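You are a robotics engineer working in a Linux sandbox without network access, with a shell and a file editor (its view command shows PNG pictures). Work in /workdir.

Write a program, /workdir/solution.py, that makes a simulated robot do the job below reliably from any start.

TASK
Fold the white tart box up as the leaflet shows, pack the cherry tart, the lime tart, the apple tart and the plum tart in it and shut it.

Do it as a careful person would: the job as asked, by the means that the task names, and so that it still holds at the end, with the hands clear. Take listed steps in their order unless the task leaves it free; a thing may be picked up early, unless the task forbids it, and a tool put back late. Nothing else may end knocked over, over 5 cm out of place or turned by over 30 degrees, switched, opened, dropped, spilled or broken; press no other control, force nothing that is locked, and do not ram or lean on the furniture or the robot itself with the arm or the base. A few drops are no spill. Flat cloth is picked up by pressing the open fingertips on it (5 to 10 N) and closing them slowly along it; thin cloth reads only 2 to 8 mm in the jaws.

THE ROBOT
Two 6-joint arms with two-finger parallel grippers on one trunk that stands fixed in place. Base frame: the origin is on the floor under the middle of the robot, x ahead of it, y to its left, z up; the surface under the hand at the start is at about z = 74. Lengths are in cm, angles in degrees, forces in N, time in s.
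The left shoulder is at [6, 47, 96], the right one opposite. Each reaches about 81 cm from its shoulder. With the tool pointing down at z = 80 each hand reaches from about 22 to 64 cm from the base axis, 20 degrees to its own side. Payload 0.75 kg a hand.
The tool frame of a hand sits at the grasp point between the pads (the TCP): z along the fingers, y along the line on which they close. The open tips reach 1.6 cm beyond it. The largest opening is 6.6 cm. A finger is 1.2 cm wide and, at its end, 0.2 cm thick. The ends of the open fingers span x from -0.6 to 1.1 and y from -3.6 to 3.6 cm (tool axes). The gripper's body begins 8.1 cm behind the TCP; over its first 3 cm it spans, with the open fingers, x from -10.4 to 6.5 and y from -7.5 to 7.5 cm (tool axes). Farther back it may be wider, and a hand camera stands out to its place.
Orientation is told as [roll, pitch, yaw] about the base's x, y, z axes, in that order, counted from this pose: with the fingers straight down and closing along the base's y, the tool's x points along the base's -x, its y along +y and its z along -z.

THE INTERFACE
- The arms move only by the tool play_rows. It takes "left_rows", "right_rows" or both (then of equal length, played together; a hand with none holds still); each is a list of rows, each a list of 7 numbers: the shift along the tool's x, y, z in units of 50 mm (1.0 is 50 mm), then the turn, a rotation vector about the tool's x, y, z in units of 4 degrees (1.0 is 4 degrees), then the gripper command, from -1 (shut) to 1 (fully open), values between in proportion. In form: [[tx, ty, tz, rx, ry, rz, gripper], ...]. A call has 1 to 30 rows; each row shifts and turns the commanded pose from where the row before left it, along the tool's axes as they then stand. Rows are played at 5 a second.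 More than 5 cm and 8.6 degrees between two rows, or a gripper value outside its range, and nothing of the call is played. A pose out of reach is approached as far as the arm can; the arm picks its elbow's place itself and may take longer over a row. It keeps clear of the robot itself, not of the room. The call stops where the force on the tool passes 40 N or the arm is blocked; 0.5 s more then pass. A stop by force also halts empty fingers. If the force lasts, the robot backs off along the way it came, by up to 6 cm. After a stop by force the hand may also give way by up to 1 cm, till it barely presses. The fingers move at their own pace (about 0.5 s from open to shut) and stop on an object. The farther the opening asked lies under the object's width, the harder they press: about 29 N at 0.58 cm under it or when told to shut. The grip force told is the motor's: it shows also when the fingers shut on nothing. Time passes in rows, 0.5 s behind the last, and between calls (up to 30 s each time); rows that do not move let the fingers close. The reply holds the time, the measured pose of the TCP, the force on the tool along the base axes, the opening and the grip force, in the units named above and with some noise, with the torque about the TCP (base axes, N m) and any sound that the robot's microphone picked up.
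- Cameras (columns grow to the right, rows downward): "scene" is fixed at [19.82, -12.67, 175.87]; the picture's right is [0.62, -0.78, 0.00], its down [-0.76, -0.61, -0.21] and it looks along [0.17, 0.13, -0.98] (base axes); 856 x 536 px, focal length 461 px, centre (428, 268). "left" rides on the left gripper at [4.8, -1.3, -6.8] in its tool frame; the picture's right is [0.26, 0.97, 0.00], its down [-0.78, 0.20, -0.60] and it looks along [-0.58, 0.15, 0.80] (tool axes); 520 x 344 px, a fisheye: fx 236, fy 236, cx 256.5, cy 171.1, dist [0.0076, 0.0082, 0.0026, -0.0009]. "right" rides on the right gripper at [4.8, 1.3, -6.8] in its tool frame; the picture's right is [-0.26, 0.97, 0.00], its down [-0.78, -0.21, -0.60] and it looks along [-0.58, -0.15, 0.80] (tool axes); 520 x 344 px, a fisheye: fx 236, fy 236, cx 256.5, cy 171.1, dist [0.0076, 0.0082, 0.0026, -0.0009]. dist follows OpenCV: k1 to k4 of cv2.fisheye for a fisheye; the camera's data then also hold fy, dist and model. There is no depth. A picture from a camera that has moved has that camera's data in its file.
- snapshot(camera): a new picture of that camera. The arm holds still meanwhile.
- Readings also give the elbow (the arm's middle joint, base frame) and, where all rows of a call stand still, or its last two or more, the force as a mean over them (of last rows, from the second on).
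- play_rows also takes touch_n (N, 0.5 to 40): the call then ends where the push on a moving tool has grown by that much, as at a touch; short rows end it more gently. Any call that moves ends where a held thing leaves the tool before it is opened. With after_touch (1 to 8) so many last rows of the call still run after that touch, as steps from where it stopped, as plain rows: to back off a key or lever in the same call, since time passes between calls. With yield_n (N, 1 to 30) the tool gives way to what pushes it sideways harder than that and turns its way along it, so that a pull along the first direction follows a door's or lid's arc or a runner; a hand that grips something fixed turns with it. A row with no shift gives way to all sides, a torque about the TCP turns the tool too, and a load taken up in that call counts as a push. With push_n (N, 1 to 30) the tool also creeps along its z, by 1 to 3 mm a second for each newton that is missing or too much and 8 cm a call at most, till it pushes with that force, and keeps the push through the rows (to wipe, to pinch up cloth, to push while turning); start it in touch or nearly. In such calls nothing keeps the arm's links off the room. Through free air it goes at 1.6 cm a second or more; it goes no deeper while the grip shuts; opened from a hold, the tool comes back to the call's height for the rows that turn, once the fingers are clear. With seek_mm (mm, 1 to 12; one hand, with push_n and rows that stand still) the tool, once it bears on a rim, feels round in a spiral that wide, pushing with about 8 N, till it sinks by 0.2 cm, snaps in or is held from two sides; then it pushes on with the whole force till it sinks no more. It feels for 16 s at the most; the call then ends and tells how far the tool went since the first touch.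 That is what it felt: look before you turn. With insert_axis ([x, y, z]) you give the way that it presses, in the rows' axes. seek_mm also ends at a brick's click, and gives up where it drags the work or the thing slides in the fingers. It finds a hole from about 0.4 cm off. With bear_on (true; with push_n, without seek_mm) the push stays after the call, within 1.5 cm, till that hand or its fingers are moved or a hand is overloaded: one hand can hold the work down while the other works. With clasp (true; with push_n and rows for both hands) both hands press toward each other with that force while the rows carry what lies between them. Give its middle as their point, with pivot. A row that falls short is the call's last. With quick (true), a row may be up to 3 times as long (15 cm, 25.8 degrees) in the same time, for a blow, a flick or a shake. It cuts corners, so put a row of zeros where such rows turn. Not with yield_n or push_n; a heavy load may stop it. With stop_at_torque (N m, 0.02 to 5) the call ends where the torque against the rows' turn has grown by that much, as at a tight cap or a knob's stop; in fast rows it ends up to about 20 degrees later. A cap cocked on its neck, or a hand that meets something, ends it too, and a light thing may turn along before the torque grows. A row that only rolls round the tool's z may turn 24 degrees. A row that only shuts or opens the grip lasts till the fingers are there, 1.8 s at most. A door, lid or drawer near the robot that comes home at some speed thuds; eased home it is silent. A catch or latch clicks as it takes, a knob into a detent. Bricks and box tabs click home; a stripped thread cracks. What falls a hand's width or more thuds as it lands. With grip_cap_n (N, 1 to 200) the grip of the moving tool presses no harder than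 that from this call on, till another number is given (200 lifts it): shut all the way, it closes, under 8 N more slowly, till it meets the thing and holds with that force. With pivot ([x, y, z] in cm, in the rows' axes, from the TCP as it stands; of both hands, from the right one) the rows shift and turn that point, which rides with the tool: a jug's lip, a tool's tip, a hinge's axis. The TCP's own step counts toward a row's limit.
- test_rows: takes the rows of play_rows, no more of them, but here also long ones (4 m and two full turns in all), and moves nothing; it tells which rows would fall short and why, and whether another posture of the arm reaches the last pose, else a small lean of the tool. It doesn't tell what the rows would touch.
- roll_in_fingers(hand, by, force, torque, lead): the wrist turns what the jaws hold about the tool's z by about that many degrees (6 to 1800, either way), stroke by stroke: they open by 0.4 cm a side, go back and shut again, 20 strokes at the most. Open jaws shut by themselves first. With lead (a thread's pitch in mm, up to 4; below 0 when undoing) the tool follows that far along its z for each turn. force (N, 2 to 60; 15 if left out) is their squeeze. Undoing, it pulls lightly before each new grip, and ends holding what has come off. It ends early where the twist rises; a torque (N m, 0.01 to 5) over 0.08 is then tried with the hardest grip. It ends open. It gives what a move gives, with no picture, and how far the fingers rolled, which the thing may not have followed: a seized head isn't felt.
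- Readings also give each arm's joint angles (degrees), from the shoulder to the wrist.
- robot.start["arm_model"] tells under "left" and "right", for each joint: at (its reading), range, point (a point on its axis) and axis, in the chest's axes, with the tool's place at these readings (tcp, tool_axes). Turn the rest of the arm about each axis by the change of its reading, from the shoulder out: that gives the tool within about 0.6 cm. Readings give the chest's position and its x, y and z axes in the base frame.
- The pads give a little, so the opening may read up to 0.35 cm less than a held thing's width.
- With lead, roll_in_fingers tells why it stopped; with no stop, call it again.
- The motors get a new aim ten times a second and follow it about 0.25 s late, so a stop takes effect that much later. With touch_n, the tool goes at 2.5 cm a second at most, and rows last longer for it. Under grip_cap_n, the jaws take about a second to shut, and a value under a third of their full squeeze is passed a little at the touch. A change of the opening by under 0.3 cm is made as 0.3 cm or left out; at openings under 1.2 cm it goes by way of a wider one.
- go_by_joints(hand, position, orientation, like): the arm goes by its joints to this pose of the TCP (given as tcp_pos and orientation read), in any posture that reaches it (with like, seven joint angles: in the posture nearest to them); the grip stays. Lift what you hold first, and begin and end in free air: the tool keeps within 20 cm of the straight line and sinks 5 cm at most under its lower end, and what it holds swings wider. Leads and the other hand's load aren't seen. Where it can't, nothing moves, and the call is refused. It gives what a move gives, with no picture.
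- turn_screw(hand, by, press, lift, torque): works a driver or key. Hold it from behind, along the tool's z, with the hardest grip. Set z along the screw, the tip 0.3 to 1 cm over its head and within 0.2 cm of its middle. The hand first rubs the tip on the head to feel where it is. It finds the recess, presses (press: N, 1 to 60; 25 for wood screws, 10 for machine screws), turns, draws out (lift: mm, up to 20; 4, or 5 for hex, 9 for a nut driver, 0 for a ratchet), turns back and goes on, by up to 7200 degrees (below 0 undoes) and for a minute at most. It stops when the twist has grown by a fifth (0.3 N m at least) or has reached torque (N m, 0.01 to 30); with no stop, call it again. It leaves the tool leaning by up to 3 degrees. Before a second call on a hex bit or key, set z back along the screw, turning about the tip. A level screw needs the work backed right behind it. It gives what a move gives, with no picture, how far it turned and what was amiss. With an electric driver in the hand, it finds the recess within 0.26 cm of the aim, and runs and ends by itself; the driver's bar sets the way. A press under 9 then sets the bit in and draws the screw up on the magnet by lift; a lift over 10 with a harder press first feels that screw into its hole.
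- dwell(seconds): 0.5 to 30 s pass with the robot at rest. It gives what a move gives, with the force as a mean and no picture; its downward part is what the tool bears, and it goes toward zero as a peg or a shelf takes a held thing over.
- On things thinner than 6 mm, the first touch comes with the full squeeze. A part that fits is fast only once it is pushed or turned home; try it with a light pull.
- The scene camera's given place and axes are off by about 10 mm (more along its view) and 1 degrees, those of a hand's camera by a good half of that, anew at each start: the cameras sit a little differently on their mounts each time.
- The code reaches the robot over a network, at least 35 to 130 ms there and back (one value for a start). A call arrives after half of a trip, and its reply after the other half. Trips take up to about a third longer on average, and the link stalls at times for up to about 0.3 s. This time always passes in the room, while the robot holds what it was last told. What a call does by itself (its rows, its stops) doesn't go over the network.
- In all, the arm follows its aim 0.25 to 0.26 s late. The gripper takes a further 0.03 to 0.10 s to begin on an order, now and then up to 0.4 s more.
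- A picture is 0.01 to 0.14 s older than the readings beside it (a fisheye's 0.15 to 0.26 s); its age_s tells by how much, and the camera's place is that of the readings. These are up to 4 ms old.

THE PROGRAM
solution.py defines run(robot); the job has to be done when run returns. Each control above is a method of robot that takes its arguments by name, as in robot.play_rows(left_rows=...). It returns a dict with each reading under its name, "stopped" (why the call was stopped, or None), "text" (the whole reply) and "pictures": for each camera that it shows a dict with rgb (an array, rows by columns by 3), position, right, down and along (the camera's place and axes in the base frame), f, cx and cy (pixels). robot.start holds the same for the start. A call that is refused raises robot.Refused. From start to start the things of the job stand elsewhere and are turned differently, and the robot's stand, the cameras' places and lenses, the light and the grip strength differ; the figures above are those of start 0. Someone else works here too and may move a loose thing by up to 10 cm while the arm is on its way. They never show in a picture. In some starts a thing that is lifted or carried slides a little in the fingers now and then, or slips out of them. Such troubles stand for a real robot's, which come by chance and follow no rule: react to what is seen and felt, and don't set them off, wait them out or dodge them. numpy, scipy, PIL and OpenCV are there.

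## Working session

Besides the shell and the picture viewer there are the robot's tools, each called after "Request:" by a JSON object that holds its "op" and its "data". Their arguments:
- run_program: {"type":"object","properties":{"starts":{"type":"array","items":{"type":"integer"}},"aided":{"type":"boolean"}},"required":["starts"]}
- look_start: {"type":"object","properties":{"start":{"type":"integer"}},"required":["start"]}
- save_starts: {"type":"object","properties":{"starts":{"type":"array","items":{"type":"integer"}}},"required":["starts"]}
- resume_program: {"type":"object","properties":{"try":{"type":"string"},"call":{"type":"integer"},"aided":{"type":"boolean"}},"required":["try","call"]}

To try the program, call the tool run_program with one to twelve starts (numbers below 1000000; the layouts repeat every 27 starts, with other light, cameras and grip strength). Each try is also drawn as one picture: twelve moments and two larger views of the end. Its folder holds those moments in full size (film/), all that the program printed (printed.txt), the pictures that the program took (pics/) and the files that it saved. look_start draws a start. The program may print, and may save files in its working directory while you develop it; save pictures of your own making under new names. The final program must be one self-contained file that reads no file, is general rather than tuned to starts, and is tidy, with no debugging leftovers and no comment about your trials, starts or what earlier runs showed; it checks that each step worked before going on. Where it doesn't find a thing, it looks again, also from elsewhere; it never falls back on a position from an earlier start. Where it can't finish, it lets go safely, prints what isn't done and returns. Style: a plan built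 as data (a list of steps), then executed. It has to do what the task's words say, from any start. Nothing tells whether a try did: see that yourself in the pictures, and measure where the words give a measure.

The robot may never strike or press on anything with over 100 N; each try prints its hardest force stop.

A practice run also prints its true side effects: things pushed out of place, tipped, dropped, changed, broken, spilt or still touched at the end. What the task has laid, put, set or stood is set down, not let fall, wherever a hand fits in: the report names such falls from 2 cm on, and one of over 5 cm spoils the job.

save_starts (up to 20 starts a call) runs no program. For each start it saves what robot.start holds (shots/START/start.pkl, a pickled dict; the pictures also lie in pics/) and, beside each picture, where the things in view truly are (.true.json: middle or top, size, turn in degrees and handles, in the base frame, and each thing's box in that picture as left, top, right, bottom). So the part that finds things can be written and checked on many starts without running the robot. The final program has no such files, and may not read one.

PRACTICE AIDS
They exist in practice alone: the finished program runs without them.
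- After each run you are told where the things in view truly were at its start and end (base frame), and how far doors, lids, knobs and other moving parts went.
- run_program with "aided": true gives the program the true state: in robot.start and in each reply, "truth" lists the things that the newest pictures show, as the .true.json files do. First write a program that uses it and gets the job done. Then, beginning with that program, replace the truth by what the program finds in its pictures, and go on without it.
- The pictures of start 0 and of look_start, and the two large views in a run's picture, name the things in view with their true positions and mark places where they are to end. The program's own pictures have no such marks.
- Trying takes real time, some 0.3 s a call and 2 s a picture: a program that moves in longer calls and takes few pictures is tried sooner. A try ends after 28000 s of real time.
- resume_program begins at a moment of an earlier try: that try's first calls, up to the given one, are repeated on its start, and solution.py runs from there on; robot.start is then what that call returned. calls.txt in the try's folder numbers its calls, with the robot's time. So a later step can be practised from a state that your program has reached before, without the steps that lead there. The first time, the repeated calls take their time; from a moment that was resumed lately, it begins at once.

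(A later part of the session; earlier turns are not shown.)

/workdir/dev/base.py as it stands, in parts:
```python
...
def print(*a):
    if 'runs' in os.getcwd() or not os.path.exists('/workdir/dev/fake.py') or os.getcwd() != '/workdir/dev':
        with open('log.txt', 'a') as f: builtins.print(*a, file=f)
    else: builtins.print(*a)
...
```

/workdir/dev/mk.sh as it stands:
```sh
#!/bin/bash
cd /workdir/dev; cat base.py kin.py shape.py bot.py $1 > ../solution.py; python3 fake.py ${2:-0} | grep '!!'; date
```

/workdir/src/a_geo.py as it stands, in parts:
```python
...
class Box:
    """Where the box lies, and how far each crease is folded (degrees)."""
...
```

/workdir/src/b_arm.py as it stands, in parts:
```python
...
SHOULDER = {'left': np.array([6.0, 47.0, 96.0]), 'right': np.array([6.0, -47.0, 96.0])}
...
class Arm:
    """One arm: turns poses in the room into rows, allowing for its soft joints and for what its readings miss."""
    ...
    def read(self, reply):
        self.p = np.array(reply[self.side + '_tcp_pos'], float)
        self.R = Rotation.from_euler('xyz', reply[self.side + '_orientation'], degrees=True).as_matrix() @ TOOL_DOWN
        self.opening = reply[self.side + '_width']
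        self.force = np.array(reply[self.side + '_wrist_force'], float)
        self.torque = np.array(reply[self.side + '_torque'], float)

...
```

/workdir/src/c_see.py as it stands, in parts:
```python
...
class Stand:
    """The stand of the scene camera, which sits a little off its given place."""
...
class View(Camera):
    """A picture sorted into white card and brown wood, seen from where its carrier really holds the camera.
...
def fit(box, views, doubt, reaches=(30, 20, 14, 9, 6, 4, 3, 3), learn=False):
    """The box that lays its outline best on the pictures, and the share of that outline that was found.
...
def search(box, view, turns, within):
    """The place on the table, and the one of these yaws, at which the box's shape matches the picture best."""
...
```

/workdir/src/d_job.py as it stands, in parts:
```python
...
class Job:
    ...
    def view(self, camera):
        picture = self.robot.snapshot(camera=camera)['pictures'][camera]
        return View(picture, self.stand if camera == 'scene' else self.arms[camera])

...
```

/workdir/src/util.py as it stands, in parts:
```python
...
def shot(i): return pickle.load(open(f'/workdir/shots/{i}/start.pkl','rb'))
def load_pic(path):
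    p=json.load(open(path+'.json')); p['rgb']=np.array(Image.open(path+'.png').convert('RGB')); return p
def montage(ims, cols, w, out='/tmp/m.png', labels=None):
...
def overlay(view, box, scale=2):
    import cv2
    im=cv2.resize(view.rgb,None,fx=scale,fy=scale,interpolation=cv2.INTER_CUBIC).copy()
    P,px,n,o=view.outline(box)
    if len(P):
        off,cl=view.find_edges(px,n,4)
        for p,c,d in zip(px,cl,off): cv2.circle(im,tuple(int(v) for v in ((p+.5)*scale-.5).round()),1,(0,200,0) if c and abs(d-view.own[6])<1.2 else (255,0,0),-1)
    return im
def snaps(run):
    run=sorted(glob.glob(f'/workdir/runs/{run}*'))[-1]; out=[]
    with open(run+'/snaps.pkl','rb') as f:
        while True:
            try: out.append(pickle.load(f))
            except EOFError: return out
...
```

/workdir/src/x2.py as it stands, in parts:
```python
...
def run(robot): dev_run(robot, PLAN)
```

Request:
{"op": "run_program", "data": {"starts": [13,10,26], "aided": true}}

```text
start 13: the program ran to its end; ended at 90 s after 63 calls; force stops 0; side effects: none; picture: runs/026_start13/film.png
truly, at the start (base frame, cm): white tart box middle [38.8, 4.7, 74.1], turned 166.0 degrees; cherry tart middle [36.0, 32.2, 74.9], turned -83.0 degrees; white tart box inside top [38.8, 4.6, 74.3], turned 166.0 degrees; lime tart middle [40.4, -31.6, 74.9], turned 25.0 degrees; apple tart middle [67.8, 19.0, 74.9], turned 132.0 degrees; plum tart middle [50.7, -27.3, 74.9], turned 105.0 degrees; white tart box right front ear middle [31.1, 17.8, 74.1], turned to -0.0 degrees (shut 90.0, open 0.0); white tart box right side middle [28.4, 7.4, 74.1], turned to -0.0 degrees (shut 90.0, open 0.0); white tart box front wall middle [41.5, 15.1, 74.1], turned to -0.0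 degrees (shut 90.0, open 0.0); white tart box wall top middle [42.2, 17.9, 74.1], turned to -0.0 degrees (shut 90.0, open 0.0); white tart box inner wall middle [42.9, 20.7, 74.1], turned to -0.0 degrees (shut 90.0, open 0.0); white tart box right back ear middle [25.8, -3.0, 74.1], turned to 0.0 degrees (shut 90.0, open 0.0); white tart box lid middle [33.6, -15.6, 74.1], turned to 0.0 degrees (shut 90.0, open 0.0); white tart box back wall middle [36.2, -5.7, 74.1], turned to -0.0 degrees (shut 90.0, open 0.0); white tart box left front ear middle [51.8, 12.5, 74.1], turned to -0.0 degrees (shut 90.0, open 0.0); white tart box right lid wing middle [24.2, -13.5, 74.1], turned to 0.0 degrees (shut 90.0, open 0.0)
truly, at the end (base frame, cm): white tart box middle [38.4, 5.1, 74.1], turned 166.0 degrees; cherry tart middle [36.0, 32.2, 74.9], turned -83.0 degrees; white tart box inside top [38.3, 4.9, 74.3], turned 166.0 degrees; lime tart middle [40.4, -31.6, 74.9], turned 25.0 degrees; apple tart middle [67.8, 19.0, 74.9], turned 132.0 degrees; plum tart middle [50.7, -27.3, 74.9], turned 105.0 degrees; white tart box left side middle [48.7, 2.4, 74.2], turned to 1.4 degrees (shut 90.0, open 0.0); white tart box left back ear middle [46.0, -7.9, 74.3], turned to 1.3 degrees (shut 90.0, open 0.0); white tart box back wall middle [35.7, -5.3, 74.2], turned to 0.1 degrees (shut 90.0, open 0.0); white tart box left front ear middle [51.4, 12.8, 74.2], turned to 0.3 degrees (shut 90.0, open 0.0); white tart box left lid wing middle [42.4, -17.9, 74.2], turned to 0.0 degrees (shut 90.0, open 0.0); white tart box front wall middle [41.0, 15.5, 74.2], turned to 0.4 degrees (shut 90.0, open 0.0); white tart box lid middle [33.1, -15.2, 74.2], turned to -0.2 degrees (shut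 90.0, open 0.0); white tart box wall top middle [41.8, 18.3, 74.2], turned to -0.0 degrees (shut 90.0, open 0.0); white tart box right side middle [28.0, 7.8, 74.2], turned to 0.2 degrees (shut 90.0, open 0.0); white tart box right back ear middle [25.3, -2.6, 74.2], turned to 0.1 degrees (shut 90.0, open 0.0)
truly, parts that move: white tart box right front ear turns from 90 (shut) to 0 (open) degrees: -0 at the start, -0 to -0 on the way, -0 at the end; white tart box right side turns from 90 (shut) to 0 (open) degrees: -0 at the start, -0 to 0.2 on the way, 0.2 at the end; white tart box front wall turns from 90 (shut) to 0 (open) degrees: -0 at the start, -0 to 0.4 on the way, 0.4 at the end; white tart box wall top turns from 90 (shut) to 0 (open) degrees: -0 at the start, -0 to -0 on the way, -0 at the end; white tart box inner wall turns from 90 (shut) to 0 (open) degrees: -0 at the start, -0 to -0 on the way, -0 at the end; white tart box right back ear turns from 90 (shut) to 0 (open) degrees: 0 at the start, 0 to 0.1 on the way, 0.1 at the end; white tart box lid turns from 90 (shut) to 0 (open) degrees: 0 at the start, -0.2 to 0 on the way, -0.2 at the end; white tart box back wall turns from 90 (shut) to 0 (open) degrees: -0 at the start, -0 to 0.2 on the way, 0.1 at the end
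FAILED the side+ would not fold

start 10: the program ran to its end; ended at 96 s after 58 calls; force stops 2, the hardest at 40 N; side effects: none; picture: runs/026_start10/film.png
truly, at the start (base frame, cm): white tart box middle [39.6, -1.8, 74.1], turned -154.0 degrees; cherry tart middle [32.8, 33.5, 74.9], turned -168.0 degrees; white tart box inside top [39.7, -1.9, 74.3], turned -154.0 degrees; lime tart middle [35.7, -34.5, 74.9], turned -86.0 degrees; apple tart middle [44.4, 29.8, 74.9], turned 101.0 degrees; plum tart middle [55.6, -37.2, 74.9], turned 95.0 degrees; white tart box right back ear middle [34.6, -16.0, 74.1], turned to 0.0 degrees (shut 90.0, open 0.0); white tart box inner wall middle [32.5, 13.1, 74.1], turned to 0.0 degrees (shut 90.0, open 0.0); white tart box wall top middle [33.7, 10.5, 74.1], turned to -0.0 degrees (shut 90.0, open 0.0); white tart box right side middle [30.0, -6.4, 74.1], turned to -0.0 degrees (shut 90.0, open 0.0); white tart box front wall middle [35.0, 7.9, 74.1], turned to -0.0 degrees (shut 90.0, open 0.0); white tart box back wall middle [44.3, -11.4, 74.1], turned to -0.0 degrees (shut 90.0, open 0.0); white tart box left front ear middle [44.6, 12.6, 74.1], turned to -0.0 degrees (shut 90.0, open 0.0); white tart box right lid wing middle [40.1, -25.1, 74.1], turned to 0.0 degrees (shut 90.0, open 0.0); white tart box right front ear middle [25.3, 3.3, 74.1], turned to -0.0 degrees (shut 90.0, open 0.0); white tart box lid middle [48.6, -20.6, 74.1], turned to 0.0 degrees (shut 90.0, open 0.0)
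truly, at the end (base frame, cm): white tart box middle [35.1, -4.8, 74.1], turned -148.0 degrees; cherry tart middle [32.8, 33.5, 74.9], turned -168.0 degrees; white tart box inside top [35.2, -4.9, 74.3], turned -148.0 degrees; lime tart middle [35.7, -34.5, 74.9], turned -86.0 degrees; apple tart middle [44.4, 29.8, 74.9], turned 101.0 degrees; plum tart middle [55.6, -37.2, 74.9], turned 95.0 degrees; white tart box left side middle [43.7, 0.6, 75.8], turned to 38.7 degrees (shut 90.0, open 0.0); white tart box left front ear middle [38.0, 9.7, 75.7], turned to 0.0 degrees (shut 90.0, open 0.0); white tart box front wall middle [29.4, 4.3, 74.2], turned to 0.2 degrees (shut 90.0, open 0.0); white tart box left back ear middle [49.3, -8.5, 75.7], turned to -0.1 degrees (shut 90.0, open 0.0); white tart box wall top middle [27.9, 6.8, 74.2], turned to -0.1 degrees (shut 90.0, open 0.0); white tart box inner wall middle [26.4, 9.2, 74.2], turned to -0.1 degrees (shut 90.0, open 0.0); white tart box back wall middle [40.7, -13.9, 74.1], turned to -0.0 degrees (shut 90.0, open 0.0); white tart box right side middle [26.0, -10.4, 74.2], turned to 0.1 degrees (shut 90.0, open 0.0); white tart box right front ear middle [20.3, -1.3, 74.2], turned to -0.0 degrees (shut 90.0, open 0.0); white tart box right lid wing middle [38.1, -27.9, 74.2], turned to 0.0 degrees (shut 90.0, open 0.0)
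truly, parts that move: white tart box right back ear turns from 90 (shut) to 0 (open) degrees: 0 at the start, 0 to 1 on the way, 0.8 at the end; white tart box inner wall turns from 90 (shut) to 0 (open) degrees: 0 at the start, -0.1 to 0 on the way, -0.1 at the end; white tart box wall top turns from 90 (shut) to 0 (open) degrees: -0 at the start, -0.1 to -0 on the way, -0.1 at the end; white tart box right side turns from 90 (shut) to 0 (open) degrees: -0 at the start, -0 to 0.1 on the way, 0.1 at the end; white tart box front wall turns from 90 (shut) to 0 (open) degrees: -0 at the start, -0 to 0.8 on the way, 0.2 at the end; white tart box back wall turns from 90 (shut) to 0 (open) degrees: -0 at the start, -0 to 0.6 on the way, -0 at the end; white tart box left front ear turns from 90 (shut) to 0 (open) degrees: -0 at the start, -0 to -0 on the way, 0 at the end; white tart box right lid wing turns from 90 (shut) to 0 (open) degrees: 0 at the start, 0 to 0 on the way, 0 at the end
FAILED the side+ would not fold

start 26: the program ran to its end; ended at 97 s after 58 calls; force stops 0; side effects: none; picture: runs/026_start26/film.png
truly, at the start (base frame, cm): white tart box middle [41.9, -0.5, 74.1], turned 158.0 degrees; cherry tart middle [40.4, 25.7, 74.9], turned 100.0 degrees; white tart box inside top [41.8, -0.6, 74.3], turned 158.0 degrees; lime tart middle [38.1, -38.6, 74.9], turned -127.0 degrees; apple tart middle [48.7, 24.2, 74.9], turned 91.0 degrees; plum tart middle [47.0, -37.2, 74.9], turned 24.0 degrees; white tart box lid middle [34.0, -19.8, 74.1], turned to 0.0 degrees (shut 90.0, open 0.0); white tart box left lid wing middle [42.8, -23.8, 74.1], turned to 0.0 degrees (shut 90.0, open 0.0); white tart box back wall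 middle [37.8, -10.4, 74.1], turned to -0.0 degrees (shut 90.0, open 0.0); white tart box right front ear middle [36.0, 13.5, 74.1], turned to -0.0 degrees (shut 90.0, open 0.0); white tart box left back ear middle [47.7, -14.4, 74.1], turned to 0.0 degrees (shut 90.0, open 0.0); white tart box lid flap middle [30.3, -28.9, 74.1], turned to 0.0 degrees (shut 90.0, open 0.0); white tart box right lid wing middle [24.9, -16.5, 74.1], turned to 0.0 degrees (shut 90.0, open 0.0); white tart box right side middle [31.9, 3.6, 74.1], turned to -0.0 degrees (shut 90.0, open 0.0); white tart box front wall middle [45.9, 9.5, 74.1], turned to -0.0 degrees (shut 90.0, open 0.0); white tart box right back ear middle [27.9, -6.3, 74.1], turned to 0.0 degrees (shut 90.0, open 0.0)
truly, at the end (base frame, cm): white tart box middle [38.5, 0.4, 74.1], turned 157.0 degrees; cherry tart middle [40.4, 25.7, 74.9], turned 100.0 degrees; white tart box inside top [38.4, 0.3, 74.3], turned 157.0 degrees; lime tart middle [38.1, -38.6, 74.9], turned -127.0 degrees; apple tart middle [48.7, 24.2, 74.9], turned 91.0 degrees; plum tart middle [47.0, -37.2, 74.9], turned 24.0 degrees; white tart box left side middle [46.2, -2.9, 76.7], turned to 83.6 degrees (shut 90.0, open 0.0); white tart box left back ear middle [42.3, -12.8, 76.6], turned to -6.2 degrees (shut 90.0, open 0.0); white tart box back wall middle [34.3, -9.4, 74.1], turned to 0.0 degrees (shut 90.0, open 0.0); white tart box left front ear middle [50.7, 6.9, 76.7], turned to -6.0 degrees (shut 90.0, open 0.0); white tart box front wall middle [42.7, 10.3, 74.2], turned to 0.6 degrees (shut 90.0, open 0.0); white tart box left lid wing middle [39.0, -22.9, 74.2], turned to 0.1 degrees (shut 90.0, open 0.0); white tart box lid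 middle [30.3, -18.8, 74.2], turned to -0.0 degrees (shut 90.0, open 0.0); white tart box right side middle [28.6, 4.6, 74.2], turned to 0.5 degrees (shut 90.0, open 0.0); white tart box right back ear middle [24.4, -5.2, 74.2], turned to 0.4 degrees (shut 90.0, open 0.0); white tart box wall top middle [43.8, 13.0, 74.2], turned to -0.2 degrees (shut 90.0, open 0.0)
truly, parts that move: white tart box lid turns from 90 (shut) to 0 (open) degrees: 0 at the start, -0.5 to 0 on the way, -0 at the end; white tart box left lid wing turns from 90 (shut) to 0 (open) degrees: 0 at the start, 0 to 0.1 on the way, 0.1 at the end; white tart box back wall turns from 90 (shut) to 0 (open) degrees: -0 at the start, -0 to 0.4 on the way, 0 at the end; white tart box right front ear turns from 90 (shut) to 0 (open) degrees: -0 at the start, -0 to -0 on the way, -0 at the end; white tart box left back ear turns from 90 (shut) to 0 (open) degrees: 0 at the start, -21.9 to 0.5 on the way, -6.2 at the end; white tart box lid flap turns from 90 (shut) to 0 (open) degrees: 0 at the start, 0 to 0 on the way, 0 at the end; white tart box right lid wing turns from 90 (shut) to 0 (open) degrees: 0 at the start, 0 to 0 on the way, 0 at the end; white tart box right side turns from 90 (shut) to 0 (open) degrees: -0 at the start, -0 to 0.5 on the way, 0.5 at the end
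FAILED the side+ would not fold
```

```bash
cd /workdir/runs; for s in 13 10 26; do echo == $s; grep -e TRUTH -e SEE -e CREASE -e '!!' 026_start$s/log.txt | sed -n '12,$p' | sed 's/TRUTH//; s/(\[//; s/74.1\],//' | cut -c1-110 | awk '{printf "%s%s", $0, (/SEE|CREASE/ ? "\n" : " | ")}'; done; grep '^\[' 026_start13/log.txt | sed -n 9,17p;  grep '^\[' 026_start26/log.txt | sed -n 9,21p
```

```text
== 13
   SEE [ 39.01   5.25 -14.54] {} 0.62
CREASE side+ right [5, -18, 1]
   [15] right  38.8, 4.7,  -14.0, 0) {} |    SEE [ 38.57   6.07 -14.62] {} 0.71
   [19] right  38.9, 4.9,  -15.0, 0) {'back ear+': 1.3} |    [21] right  38.7, 4.8,  -15.0, 0) {'back ear+': 1.3} |    SEE [ 38.49   6.14 -15.51] {} 0.72
   [25] right  38.7, 4.8,  -15.0, 0) {'back ear+': 1.3} |    [27] right  38.7, 4.8,  -15.0, 0) {'back ear+': 1.3} |    SEE [ 38.52   6.18 -15.49] {'side+': 1.1} 0.71
   [31] right  38.8, 4.9,  -15.0, 0) {'back ear+': 1.5} |    [33] right  38.7, 4.9,  -15.0, 0) {'back ear+': 1.4} |    SEE [ 38.51   6.21 -15.37] {'side+': 1.2} 0.71
   [37] right  38.8, 4.9,  -15.0, 0) {'back ear+': 1.6} |    [39] right  38.6, 4.9,  -15.0, 0) {'side+': 1.0, 'back ear+': 1.4} |    SEE [ 38.45   6.32 -15.2 ] {} 0.71
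   [43] right  38.7, 5.0,  -15.0, 0) {'back ear+': 1.6} |    [45] right  38.5, 4.9,  -15.0, 0) {'back ear+': 1.3} |    SEE [ 38.32   6.3  -15.12] {} 0.71
   [49] right  38.5, 5.0,  -15.0, 0) {'back ear+': 1.6} |    [51] right  38.4, 5.0,  -15.0, 0) {'back ear+': 1.4} |    SEE [ 38.22   6.39 -14.88] {} 0.68
   [55] right  38.5, 5.1,  -14.0, 0) {'back ear+': 1.6} |    [57] right  38.3, 5.0,  -15.0, 0) {'back ear+': 1.3} |    SEE [ 38.16   6.47 -14.9 ] {} 0.68
   [61] right  38.4, 5.1,  -14.0, 0) {'side+': 1.1, 'back ear+': 1.3} |    [63] right  38.4, 5.1,  -14.0, 0) {'side+': 1.4, 'back ear+': 1.3} |    SEE [ 38.16   6.53 -14.79] {} 0.67
== 10
   SEE [39.51 -2.32 25.88] {} 0.68
CREASE side+ left [-5, 6, -1]
   [15] left  39.6, -1.8,  26.0, 0) {} |    SEE [39.76 -2.13 25.64] {} 0.78
   [19] left  39.8, -1.7,  25.0, 0) {'side+': 2.3} |    [21] left  39.7, -1.7,  25.0, 0) {'side+': 2.4} |    SEE [39.86 -1.99 25.55] {'side+': 3.1} 0.78
   [25] left  39.9, -1.7,  26.0, 0) {'side+': 51.9} |    [27] left  39.6, -1.6, 74.2], 27.0, 0) {'side+': 21.1} |    SEE [39.82 -2.11 26.8 ] {'side+': 19.7} 0.79
   [31] left  39.9, -1.5,  27.0, 0) {'side+': 76.8} |    [33] left  39.7, -1.5,  27.0, 0) {'side+': 35.6} |    SEE [39.87 -2.06 27.15] {'side+': 33.9} 0.87
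   [36] left  39.2, -2.0, 74.2], 28.0, 0) {'side+': 60.9} |    [38] left  38.7, -2.2, 74.2], 28.0, 0) {'side+': 36.0} |    SEE [38.93 -2.6  28.5 ] {'side+': 35.6} 0.89
   [41] left  38.3, -2.6, 74.2], 30.0, 0) {'side+': 61.2} |    [43] left  37.8, -2.8,  29.0, 0) {'side+': 35.6} |    SEE [37.95 -3.22 29.54] {'side+': 35.2} 0.9
   !! ['stopped in row 18 (left hand): the force on the tool passed its limit at 40 N (the readings are from a |    [46] left  37.4, -3.3, 74.2], 31.0, 1) {'side+': 36.7} |    [48] left  36.9, -3.4, 74.2], 30.0, 0) {'side+': 36.4} |    SEE [37.07 -3.79 30.16] {'side+': 36.3} 0.9
   !! ['stopped in row 19 (left hand): the force on the tool passed its limit at 40 N (the readings are from a |    [51] left  36.6, -3.7,  31.0, 0) {'side+': 63.2} |    [53] left  36.1, -4.0, 74.2], 31.0, 0) {'side+': 38.2, 'back ear-': 1.0} |    SEE [36.27 -4.47 31.09] {'side+': 37.8} 0.9
   [56] left  36.1, -4.1, 74.2], 31.0, 0) {'side+': 66.1} |    [58] left  35.1, -4.8,  32.0, 0) {'side+': 38.7} |    SEE [35.32 -5.16 31.89] {'side+': 39.0} 0.9
== 26
   SEE [ 42.1   -0.82 -22.42] {} 0.67
CREASE side+ right [5, -6, 1]
   [15] right  41.9, -0.5,  -22.0, 0) {} |    SEE [ 42.11  -0.69 -22.58] {} 0.81
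   [19] right  41.9, -0.5,  -22.0, 0) {'side+': 5.9} |    [21] right  41.7, -0.5,  -22.0, 0) {'side+': 5.9} |    SEE [ 41.96  -0.63 -22.85] {'side+': 5.5} 0.8
   [25] right  41.4, -0.4,  -23.0, 0) {'side+': 51.5} |    [27] right  41.3, -0.4,  -23.0, 0) {'side+': 20.8} |    SEE [ 41.6   -0.44 -23.64] {'side+': 19.4} 0.79
   [31] right  41.4, -0.5,  -23.0, 0) {'side+': 78.8} |    [33] right  41.3, -0.5,  -23.0, 0) {'side+': 36.6} |    SEE [ 41.64  -0.48 -23.9 ] {'side+': 35.1} 0.94
   [36] right  40.5, -0.2,  -24.0, 0) {'side+': 61.9} |    [38] right  40.0, 0.0,  -23.0, 0) {'side+': 37.3} |    SEE [ 40.34  -0.15 -23.81] {'side+': 36.7} 0.98
   [41] right  39.3, 0.3,  -24.0, 0) {'side+': 64.4} |    [43] right  38.8, 0.4,  -24.0, 0) {'side+': 39.0} |    SEE [ 39.11   0.31 -23.93] {'side+': 38.7} 0.92
   [46] right  39.0, 0.3,  -24.0, 0) {'side+': 139.8, 'front ear+': -9.7, 'back ear+': -9.7} |    [48] right  38.9, 0.3,  -23.0, 0) {'side+': 71.1} |    SEE [ 39.23   0.12 -23.71] {'side+': 70.6} 0.91
   [51] right  39.0, 0.2,  -23.0, 0) {'side+': 146.6, 'front ear+': -21.7, 'back ear+': -21.9} |    [53] right  38.8, 0.3,  -23.0, 0) {'side+': 81.2, 'front ear+': -5.2, 'back ear+': -5.3} |    SEE [ 39.09   0.16 -23.76] {'side+': 80.6} 0.73
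   [56] right  39.0, 0.2,  -23.0, 0) {'side+': 146.2, 'front ear+': -21.5, 'back ear+': -21.7} |    [58] right  38.5, 0.4,  -23.0, 0) {'side+': 83.6, 'front ear+': -6.0, 'back ear+': -6.2} |    SEE [ 38.8    0.38 -23.57] {'side+': 82.9} 0.69
[13] t=16 l want [-18.09  21.91  21.6 ] off [-0.   -0.11  0.11] r [-0.2 -0.4 -0.2] F [ 4. -1.  1.] T [-0.07 -0.03 -0.06] w 6.59 gf 0.1
[14] t=20 r want [10.53 -4.59 10.66] off [-0.08 -0.01 -0.26] r [-0.2  0.5  0.1] F [ -5. -10.   0.] T [ 0.   -0.08  0.05] w 6.59 gf 0.1
[16] t=22 r want [ 7.89 -5.    0.26] off [0.12 0.07 0.61] r [-0.4 -1.4  1.5] F [ 0.  1. 30.] T [-0.24 -0.61 -0.17] w 6.52 gf 0.0
[17] t=23 r want [ 7.84 -5.    0.27] off [0.59 0.1  0.61] r [ 0.  -1.9  1.2] F [ 5.  8. 19.] T [-0.15 -0.15 -0.01] w 5.9 gf 4.4
[18] t=25 r want [ 7.1 -5.   0.3] off [0.59 0.19 0.58] r [ 1.6  1.5 -1.9] F [ 7.  7. 22.] T [ 0.09  0.09 -0.02] w 5.29 gf 0.0
[20] t=28 r want [ 7.1 -5.   9. ] off [-0.13 -0.02 -0.65] r [-0.6  0.6  0.1] F [-1.  0. -2.] T [ 0.03 -0.07 -0.06] w 6.59 gf 0.0
[22] t=31 r want [ 7.89 -5.    0.26] off [ 0.11 -0.05  0.53] r [-0.4 -0.1  0.2] F [ 0. -1. 32.] T [-0.37  0.86 -0.11] w 6.59 gf 0.0
[23] t=32 r want [ 7.84 -5.    0.27] off [ 0.28 -0.04  0.54] r [-0.2 -0.3  0.3] F [ 4.  4. 22.] T [-0.11  0.87 -0.16] w 6.52 gf 14.5
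[24] t=34 r want [ 7.1 -5.   0.3] off [0.08 0.12 0.51] r [ 1.3  1.6 -1.8] F [ 5.  3. 24.] T [-0.05  0.17  0.05] w 5.08 gf 0.1
[13] t=15 l want [-26.09  23.66  21.6 ] off [-0.04 -0.01 -0.03] r [-0.3 -0.3 -0.5] F [ 5. -1.  0.] T [-0.03 -0.07 -0.07] w 6.59 gf 0.0
[14] t=19 r want [10.52 -4.22 10.54] off [ 0.14 -0.09 -0.22] r [-0.7  0.2 -0. ] F [ -4. -10.  -0.] T [ 0.05 -0.04  0.06] w 6.59 gf 0.1
[16] t=21 r want [ 7.89 -5.    0.26] off [-0.02 -0.18  0.01] r [-0.8 -0.2  0.5] F [ 1.  1. 28.] T [-0.42 -0.25 -0.25] w 6.55 gf 0.1
[17] t=23 r want [ 7.84 -5.    0.27] off [ 0.17 -0.16  0.  ] r [-0.5 -0.4  0.5] F [ 5.  5. 19.] T [-0.2   0.56  0.22] w 6.23 gf 8.5
[18] t=25 r want [ 7.1 -5.   0.3] off [ 0.17 -0.05 -0.1 ] r [ 1.2  2.  -2. ] F [ 6.  6. 21.] T [-0.05  0.08  0.  ] w 4.98 gf 0.1
[20] t=28 r want [ 7.1 -5.   9. ] off [-0.12 -0.14 -0.63] r [-0.8  0.3 -0.1] F [ 0.  1. -3.] T [-0.   -0.07 -0.09] w 6.58 gf 0.1
[22] t=30 r want [ 7.88 -5.    0.26] off [ 0.04 -0.14  0.01] r [-0.8 -0.3  0.2] F [-3. -1. 26.] T [-0.18  0.05 -0.22] w 6.52 gf 0.1
[23] t=32 r want [ 7.83 -5.    0.27] off [ 0.18 -0.13  0.01] r [-0.4 -0.4  0.3] F [ 2.  3. 18.] T [-0.07  0.42 -0.01] w 6.1 gf 5.2
[24] t=34 r want [ 7.09 -5.    0.3 ] off [ 0.25 -0.15 -0.02] r [ 1.2  2.2 -2.4] F [ 5.  3. 24.] T [-0.02  0.35 -0.11] w 5.12 gf 0.0
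[26] t=37 r want [ 7.09 -5.    9.  ] off [-0.11  0.1  -0.35] r [-0.8  0.3  0. ] F [-1. -2. -2.] T [ 0.02 -0.07 -0.02] w 6.59 gf 0.0
[28] t=39 r want [ 7.65 -5.    0.26] off [ 0.11 -0.07  0.01] r [-0.6 -0.3  0.2] F [-4. -5. 25.] T [-0.12 -0.11 -0.3 ] w 6.54 gf 0.0
[29] t=40 r want [ 7.6  -5.    0.27] off [ 0.16 -0.07  0.  ] r [-0.3 -0.3  0.2] F [ 4.  6. 18.] T [-0.22  0.46  0.  ] w 5.88 gf 1.5
[30] t=42 r want [ 6.86 -5.    0.3 ] off [ 0.21  0.02 -0.01] r [ 1.3  2.3 -2.3] F [ 5.  5. 23.] T [ 0.1   0.22 -0.07] w 4.7 gf 0.1
```

```bash
cd /workdir/src; cat > t7.py <<'EOF'
import sys
from d_job import *
from util import *
def replay_cal(run, show=True):
    st=int(run.split('start')[1]); S=snaps(run); 
    d=sorted(glob.glob(f'/workdir/runs/{run}*'))[-1]
    s0=dict(shot(st%27)); s0['pictures']={c:load_pic(f'{d}/pics/000_{c}') for c in ('scene','left','right')}
    A={h:Arm(h,s0) for h in SHOULDER}; stand=Stand()
    sc=View(s0['pictures']['scene'],stand); box=search(Box(45,2,0),sc,range(0,360,6),16); box,_=fit(box,[sc],dict(place=3,yaw=6))
    V=[sc]+[View(s0['pictures'][h],A[h]) for h in A]
    box,sh=fit(box,V,dict(place=3,yaw=6),learn=True); print(np.array([box.x,box.y,box.yaw]),sh); ims=[]
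    for k in range(0,8,2):
        V=[]
        for n,c,r in S[k:k+2]: A[c].read(r); V.append(View(r['pictures'][c],A[c]))
        for reaches in ((24,16,10,6),(10,6,4,3,3)): box,sh=fit(box,V,dict(place=1.5,yaw=3),reaches,learn=reaches[-1]==3)
        print(np.array([box.x,box.y,box.yaw]),round(sh,2),*(A[h].errors.round(1) for h in A)); ims+=[overlay(v,box) for v in V]
    montage(ims,3,520)
replay_cal(sys.argv[1])
EOF
python3 t7.py 026_start13
```

```text
[ 38.88   5.62 344.8 ] 0.8573743922204214
[ 39.06   5.73 344.89] 0.69 [-0.2  0.1 -0.   2.3 -0.4  0.1 -0.   0.  -0.1  0.1  0.   0.2  0.1 -0.   0.1] [ 0.8 -0.2 -0.1  0.5 -0.5 -0.2 -0.   0.1  0.3  0.1  0.2 -0.5  0.1  0.  -0.2]
[ 39.24   5.95 345.07] 0.82 [-0.5  0.1 -0.   1.9 -0.4 -0.1 -0.   0.  -0.1 -0.   0.2  0.2 -0.2 -0.3 -0.1] [ 0.4 -0.4 -0.3 -0.3 -0.1 -0.4 -0.1  0.3  0.3  0.1  0.2 -0.4 -0.4  0.5 -0.4]
[ 38.9    5.49 345.23] 0.56 [-0.5  0.1 -0.   1.9 -0.4 -0.1 -0.   0.  -0.1 -0.   0.2  0.2 -0.2 -0.3 -0.1] [ 0.4 -0.4 -0.3 -0.3 -0.1 -0.4 -0.1  0.3  0.3  0.1  0.2 -0.4 -0.4  0.5 -0.4]
[ 39.01   5.25 345.46] 0.62 [-0.6  0.   0.   2.4 -0.9 -0.3 -0.3  0.1 -0.1 -0.2  0.1  0.2 -0.   0.3 -0.3] [ 0.  -0.2 -0.2  0.5 -0.7 -0.7 -0.   0.3  0.2  0.2  0.3 -0.5  0.3  0.5 -0.7]
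(1560, 1032)
```

View /tmp/m.png

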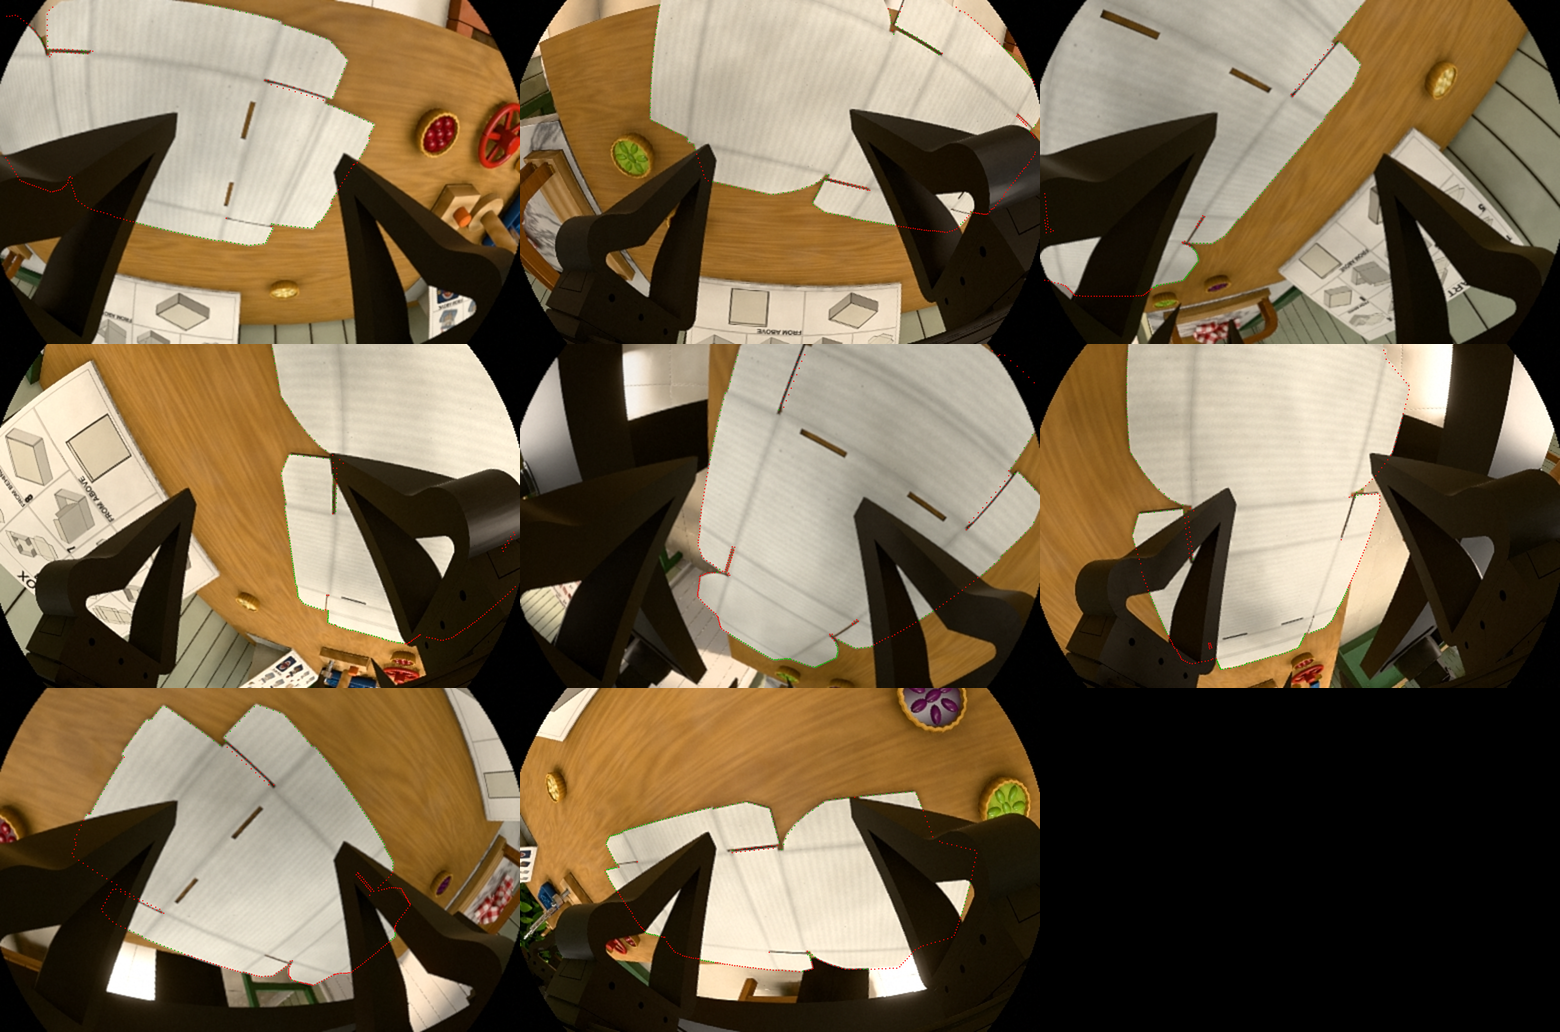

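```bash
cd /workdir/src; ls -la; wc -l *.py; cat mk.sh; cat a_geo.py
```

```text
total 104
drwxr-xr-x 2 agent agent  4096 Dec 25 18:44 .
drwxr-xr-x 8 agent agent  4096 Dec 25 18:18 ..
-rw-r--r-- 1 agent agent  8256 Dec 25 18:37 a_geo.py
-rw-r--r-- 1 agent agent  8946 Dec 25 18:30 b_arm.py
-rw-r--r-- 1 agent agent 10575 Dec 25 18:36 c_see.py
-rw-r--r-- 1 agent agent  2545 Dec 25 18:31 cal.pkl
-rw-r--r-- 1 agent agent  5002 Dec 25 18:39 d_job.py
-rw-r--r-- 1 agent agent  5446 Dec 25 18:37 e_ops.py
-rw-r--r-- 1 agent agent  1568 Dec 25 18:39 fake.py
-rwxr-xr-x 1 agent agent   239 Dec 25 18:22 mk.sh
-rw-r--r-- 1 agent agent  1645 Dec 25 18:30 t5.py
-rw-r--r-- 1 agent agent  1151 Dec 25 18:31 t6.py
-rw-r--r-- 1 agent agent  1053 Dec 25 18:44 t7.py
-rw-r--r-- 1 agent agent  2698 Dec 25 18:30 util.py
-rw-r--r-- 1 agent agent  1158 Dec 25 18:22 x1.py
-rw-r--r-- 1 agent agent   162 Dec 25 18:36 x2.py
-rw-r--r-- 1 agent agent  4801 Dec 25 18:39 z_dev.py
  206 a_geo.py
  178 b_arm.py
  188 c_see.py
  112 d_job.py
  104 e_ops.py
   29 fake.py
   28 t5.py
   19 t6.py
   18 t7.py
   47 util.py
   16 x1.py
    2 x2.py
   83 z_dev.py
 1030 total
#!/bin/bash
# mk.sh EXP START : library + harness + experiment -> solution.py, then a dry run
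cd /workdir/src; cat [a-y]_*.py z_dev.py $1 | grep -v '# dev$' > ../solution.py; [ -n "$2" ] && python3 fake.py $2 | grep -e '!!' -e Error; date
import cv2
import numpy as np
from scipy.linalg import block_diag
from scipy.spatial.transform import Rotation

TABLE = 74.0
CARD = 0.3
X, Y, Z = np.eye(3)
TOOL_DOWN = np.diag([-1.0, 1.0, -1.0])


# ---------------------------------------------------------------- geometry

def unit(v):
    return np.asarray(v, float) / np.linalg.norm(v)


def sin(deg):
    return np.sin(np.radians(deg))


def cos(deg):
    return np.cos(np.radians(deg))


def expm(v):
    return Rotation.from_rotvec(v).as_matrix()


def logm(R):
    return Rotation.from_matrix(R).as_rotvec()


def rot(axis, deg):
    x, y, z = unit(axis)
    K = np.array([[0, -z, y], [z, 0, -x], [-y, x, 0]])
    return np.eye(3) + sin(deg) * K + (1 - cos(deg)) * K @ K


def heading(deg):
    return np.array([cos(deg), sin(deg), 0.0])


def tool(along, closing):
    """Axes of a tool whose fingers point `along` and close as nearly as can be along `closing`."""
    z = unit(along)
    y = unit(closing - z * np.dot(closing, z))
    return np.c_[np.cross(y, z), y, z]


class Camera:
    """A picture with the place and the lens it was taken with."""

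    def __init__(self, picture):
        self.rgb = picture['rgb']
        self.at = np.array(picture['position'], float)
        axes = np.c_[picture['right'], picture['down'], picture['along']]
        self.R = Rotation.from_matrix(axes).as_matrix()
        self.f = np.array([picture['f'], picture.get('fy') or picture['f']], float)
        self.centre = np.array([picture['cx'], picture['cy']], float)
        self.fisheye = picture.get('model') == 'fisheye'
        self.dist = picture.get('dist')

    def stretch(self, angle):
        return 1 + sum(k * angle ** (2 * i + 2) for i, k in enumerate(self.dist))

    def project(self, points):
        q = (np.asarray(points, float) - self.at) @ self.R
        if not self.fisheye:
            return self.centre + self.f * q[..., :2] / np.maximum(q[..., 2:], 1e-3)
        r = np.linalg.norm(q[..., :2], axis=-1, keepdims=True) + 1e-9
        angle = np.arctan2(r, q[..., 2:])
        return self.centre + self.f * q[..., :2] / r * angle * self.stretch(angle)

    def rays(self, pixels):
        q = (np.asarray(pixels, float) - self.centre) / self.f
        r = np.linalg.norm(q, axis=-1, keepdims=True) + 1e-9
        angle = r if self.fisheye else np.arctan(r)
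        for _ in range(4 if self.fisheye else 0):
            angle = r / self.stretch(angle)
        return np.concatenate([q / r * np.sin(angle), np.cos(angle)], -1) @ self.R.T

    def on_level(self, pixels, z):
        d = self.rays(pixels)
        return self.at + d * (z - self.at[2]) / np.minimum(d[..., 2:], -1e-3)


def sample(image, pixels):
    """The image at these (rows, columns, 2) pixel places; zero outside it."""
    pixels = np.asarray(pixels, np.float32)
    return cv2.remap(image, pixels[..., 0], pixels[..., 1], cv2.INTER_LINEAR)


# ---------------------------------------------------------------- the box

def both_sides(half):
    return half + [(-u, v) for u, v in half[::-1]]


def blank_panels():
    """name: (parent, point on the crease, way from the crease to the free edge, convex outline).

    Places are (u, v) on the flat blank, from the middle of the floor; v runs toward the front wall.
    """
    panels = {
        'floor': (None, None, None, both_sides([(8.15, -8.15), (8.15, 8.15)])),
        'front': ('floor', (0, 8.15), (0, 1), both_sides([(8.15, 8.15), (8.15, 13.3)])),
        'rim': ('front', (0, 13.3), (0, 1), both_sides([(7.9, 13.3), (7.9, 13.9)])),
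        'inner': ('rim', (0, 13.9), (0, 1), both_sides([(7.9, 13.9), (7.6, 18.88)])),
        'back': ('floor', (0, -8.15), (0, -1), both_sides([(8.15, -13.25), (8.15, -8.15)])),
        'lid': ('back', (0, -13.25), (0, -1), both_sides([(7.65, -28.5), (7.65, -13.25)])),
        'flap': ('lid', (0, -28.5), (0, -1), both_sides([(6.05, -32.7), (7.3, -28.5)])),
    }
    side = [(8.15, -7.8), (13.3, -7.8), (13.3, 7.8), (8.15, 7.8)]
    ear = [(8.45, 7.8), (13.13, 7.8), (13.13, 11.7), (12.15, 13.72), (8.45, 13.72)]
    wing = [(7.65, -13.6), (9.3, -14.6), (10.75, -16.2), (12.08, -18.7), (12.08, -26.1), (7.65, -27.9)]
    tab = [(2.86, 18.8), (6.1, 18.8), (6.1, 19.2), (2.86, 19.2)]
    for s, sign in (('+', 1), ('-', -1)):
        panels['side' + s] = ('floor', (8.15 * sign, 0), (sign, 0), [(u * sign, v) for u, v in side])
        panels['wing' + s] = ('lid', (7.65 * sign, -21), (sign, 0), [(u * sign, v) for u, v in wing])
        panels['tab' + s] = ('inner', (4.5 * sign, 18.8), (0, 1), [(u * sign, v) for u, v in tab])
        for end, way in (('front', 1), ('back', -1)):
            outline = [(u * sign, v * way) for u, v in ear]
            panels[f'{end} ear{s}'] = ('side' + s, (10.8 * sign, 7.8 * way), (0, way), outline)
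    return panels


PANELS = blank_panels()
CREASES = list(PANELS)[1:]


def carried_by(name):
    """The creases between the floor and this panel."""
    return [] if name == 'floor' else carried_by(PANELS[name][0]) + [name]


class Slab:
    """A panel of the flat blank: the planes that bound it, and points round its outline."""

    def __init__(self, name):
        outline = np.c_[PANELS[name][3], np.zeros(len(PANELS[name][3]))]
        creases = [PANELS[other][1:3] for other in CREASES if name in (other, PANELS[other][0])]
        normals, limits, white, points, outward = [Z, -Z], [CARD, 0.0], [True, True], [], []
        for a, b in zip(outline, np.roll(outline, -1, axis=0)):
            normal = unit(np.cross(b - a, Z))
            normal *= np.sign(normal @ (a - outline.mean(axis=0)))
            normals.append(normal)
            limits.append(normal @ a)
            white.append(any(abs(((a + b)[:2] / 2 - at) @ way) < 0.01 for at, way in creases))
            count = max(int(np.linalg.norm(b - a) / 0.5), 1)
            points += [a + (b - a) * (i + 0.5) / count for i in range(count)]
            outward += [normal] * count
        self.normals, self.limits, self.white = np.array(normals), np.array(limits), np.array(white)
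        self.points, self.outward = np.array(points), np.array(outward)


SLABS = {name: Slab(name) for name in PANELS}


class Box:
    """Where the box lies, and how far each crease is folded (degrees)."""

    def __init__(self, x, y, yaw, fold=None):
        self.x, self.y, self.yaw = x, y, yaw
        self.fold = {name: 0.0 for name in CREASES} | (fold or {})

    def but(self, fold):
        return Box(self.x, self.y, self.yaw, self.fold | fold)

    @property
    def R(self):
        return rot(Z, self.yaw)

    def point(self, u, v, z=0.0):
        return np.array([self.x, self.y, TABLE]) + self.R @ [u, v, z]

    def frames(self):
        """For each panel, the turn and the shift that take it from the flat blank into the room."""
        frames = {'floor': (self.R, self.point(0, 0))}
        for name in CREASES:
            parent, crease, way, _ = PANELS[name]
            R, t = frames[parent]
            pivot = np.array([*crease, CARD / 2])
            turn = rot(np.cross([*way, 0], Z), self.fold[name])
            frames[name] = (R @ turn, t + R @ (pivot - turn @ pivot))
        return frames

    def trace(self, origin, rays, names=PANELS):
        """How far each ray runs before it meets a panel, and whether it meets white there or a cut edge."""
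        frames = self.frames()
        depth, white = np.full(len(rays), np.inf), np.zeros(len(rays), bool)
        for name in names:
            (R, t), slab = frames[name], SLABS[name]
            closing = (slab.normals @ R.T) @ rays.T + 1e-12
            reach = (slab.limits - slab.normals @ R.T @ (origin - t))[:, None] / closing
            entries = np.where(closing < 0, reach, 0)
            enter = entries.max(axis=0)
            hit = (enter < np.where(closing > 0, reach, np.inf).min(axis=0)) & (enter < depth)
            depth[hit], white[hit] = enter[hit], slab.white[entries[:, hit].argmax(axis=0)]
        return depth, white

    def distance(self, points):
        """How far each point is from the card, or a little less."""
        frames = self.frames()
        return np.min([((points - t) @ R @ SLABS[name].normals.T - SLABS[name].limits).max(axis=1)
                       for name, (R, t) in frames.items()], axis=0)
```

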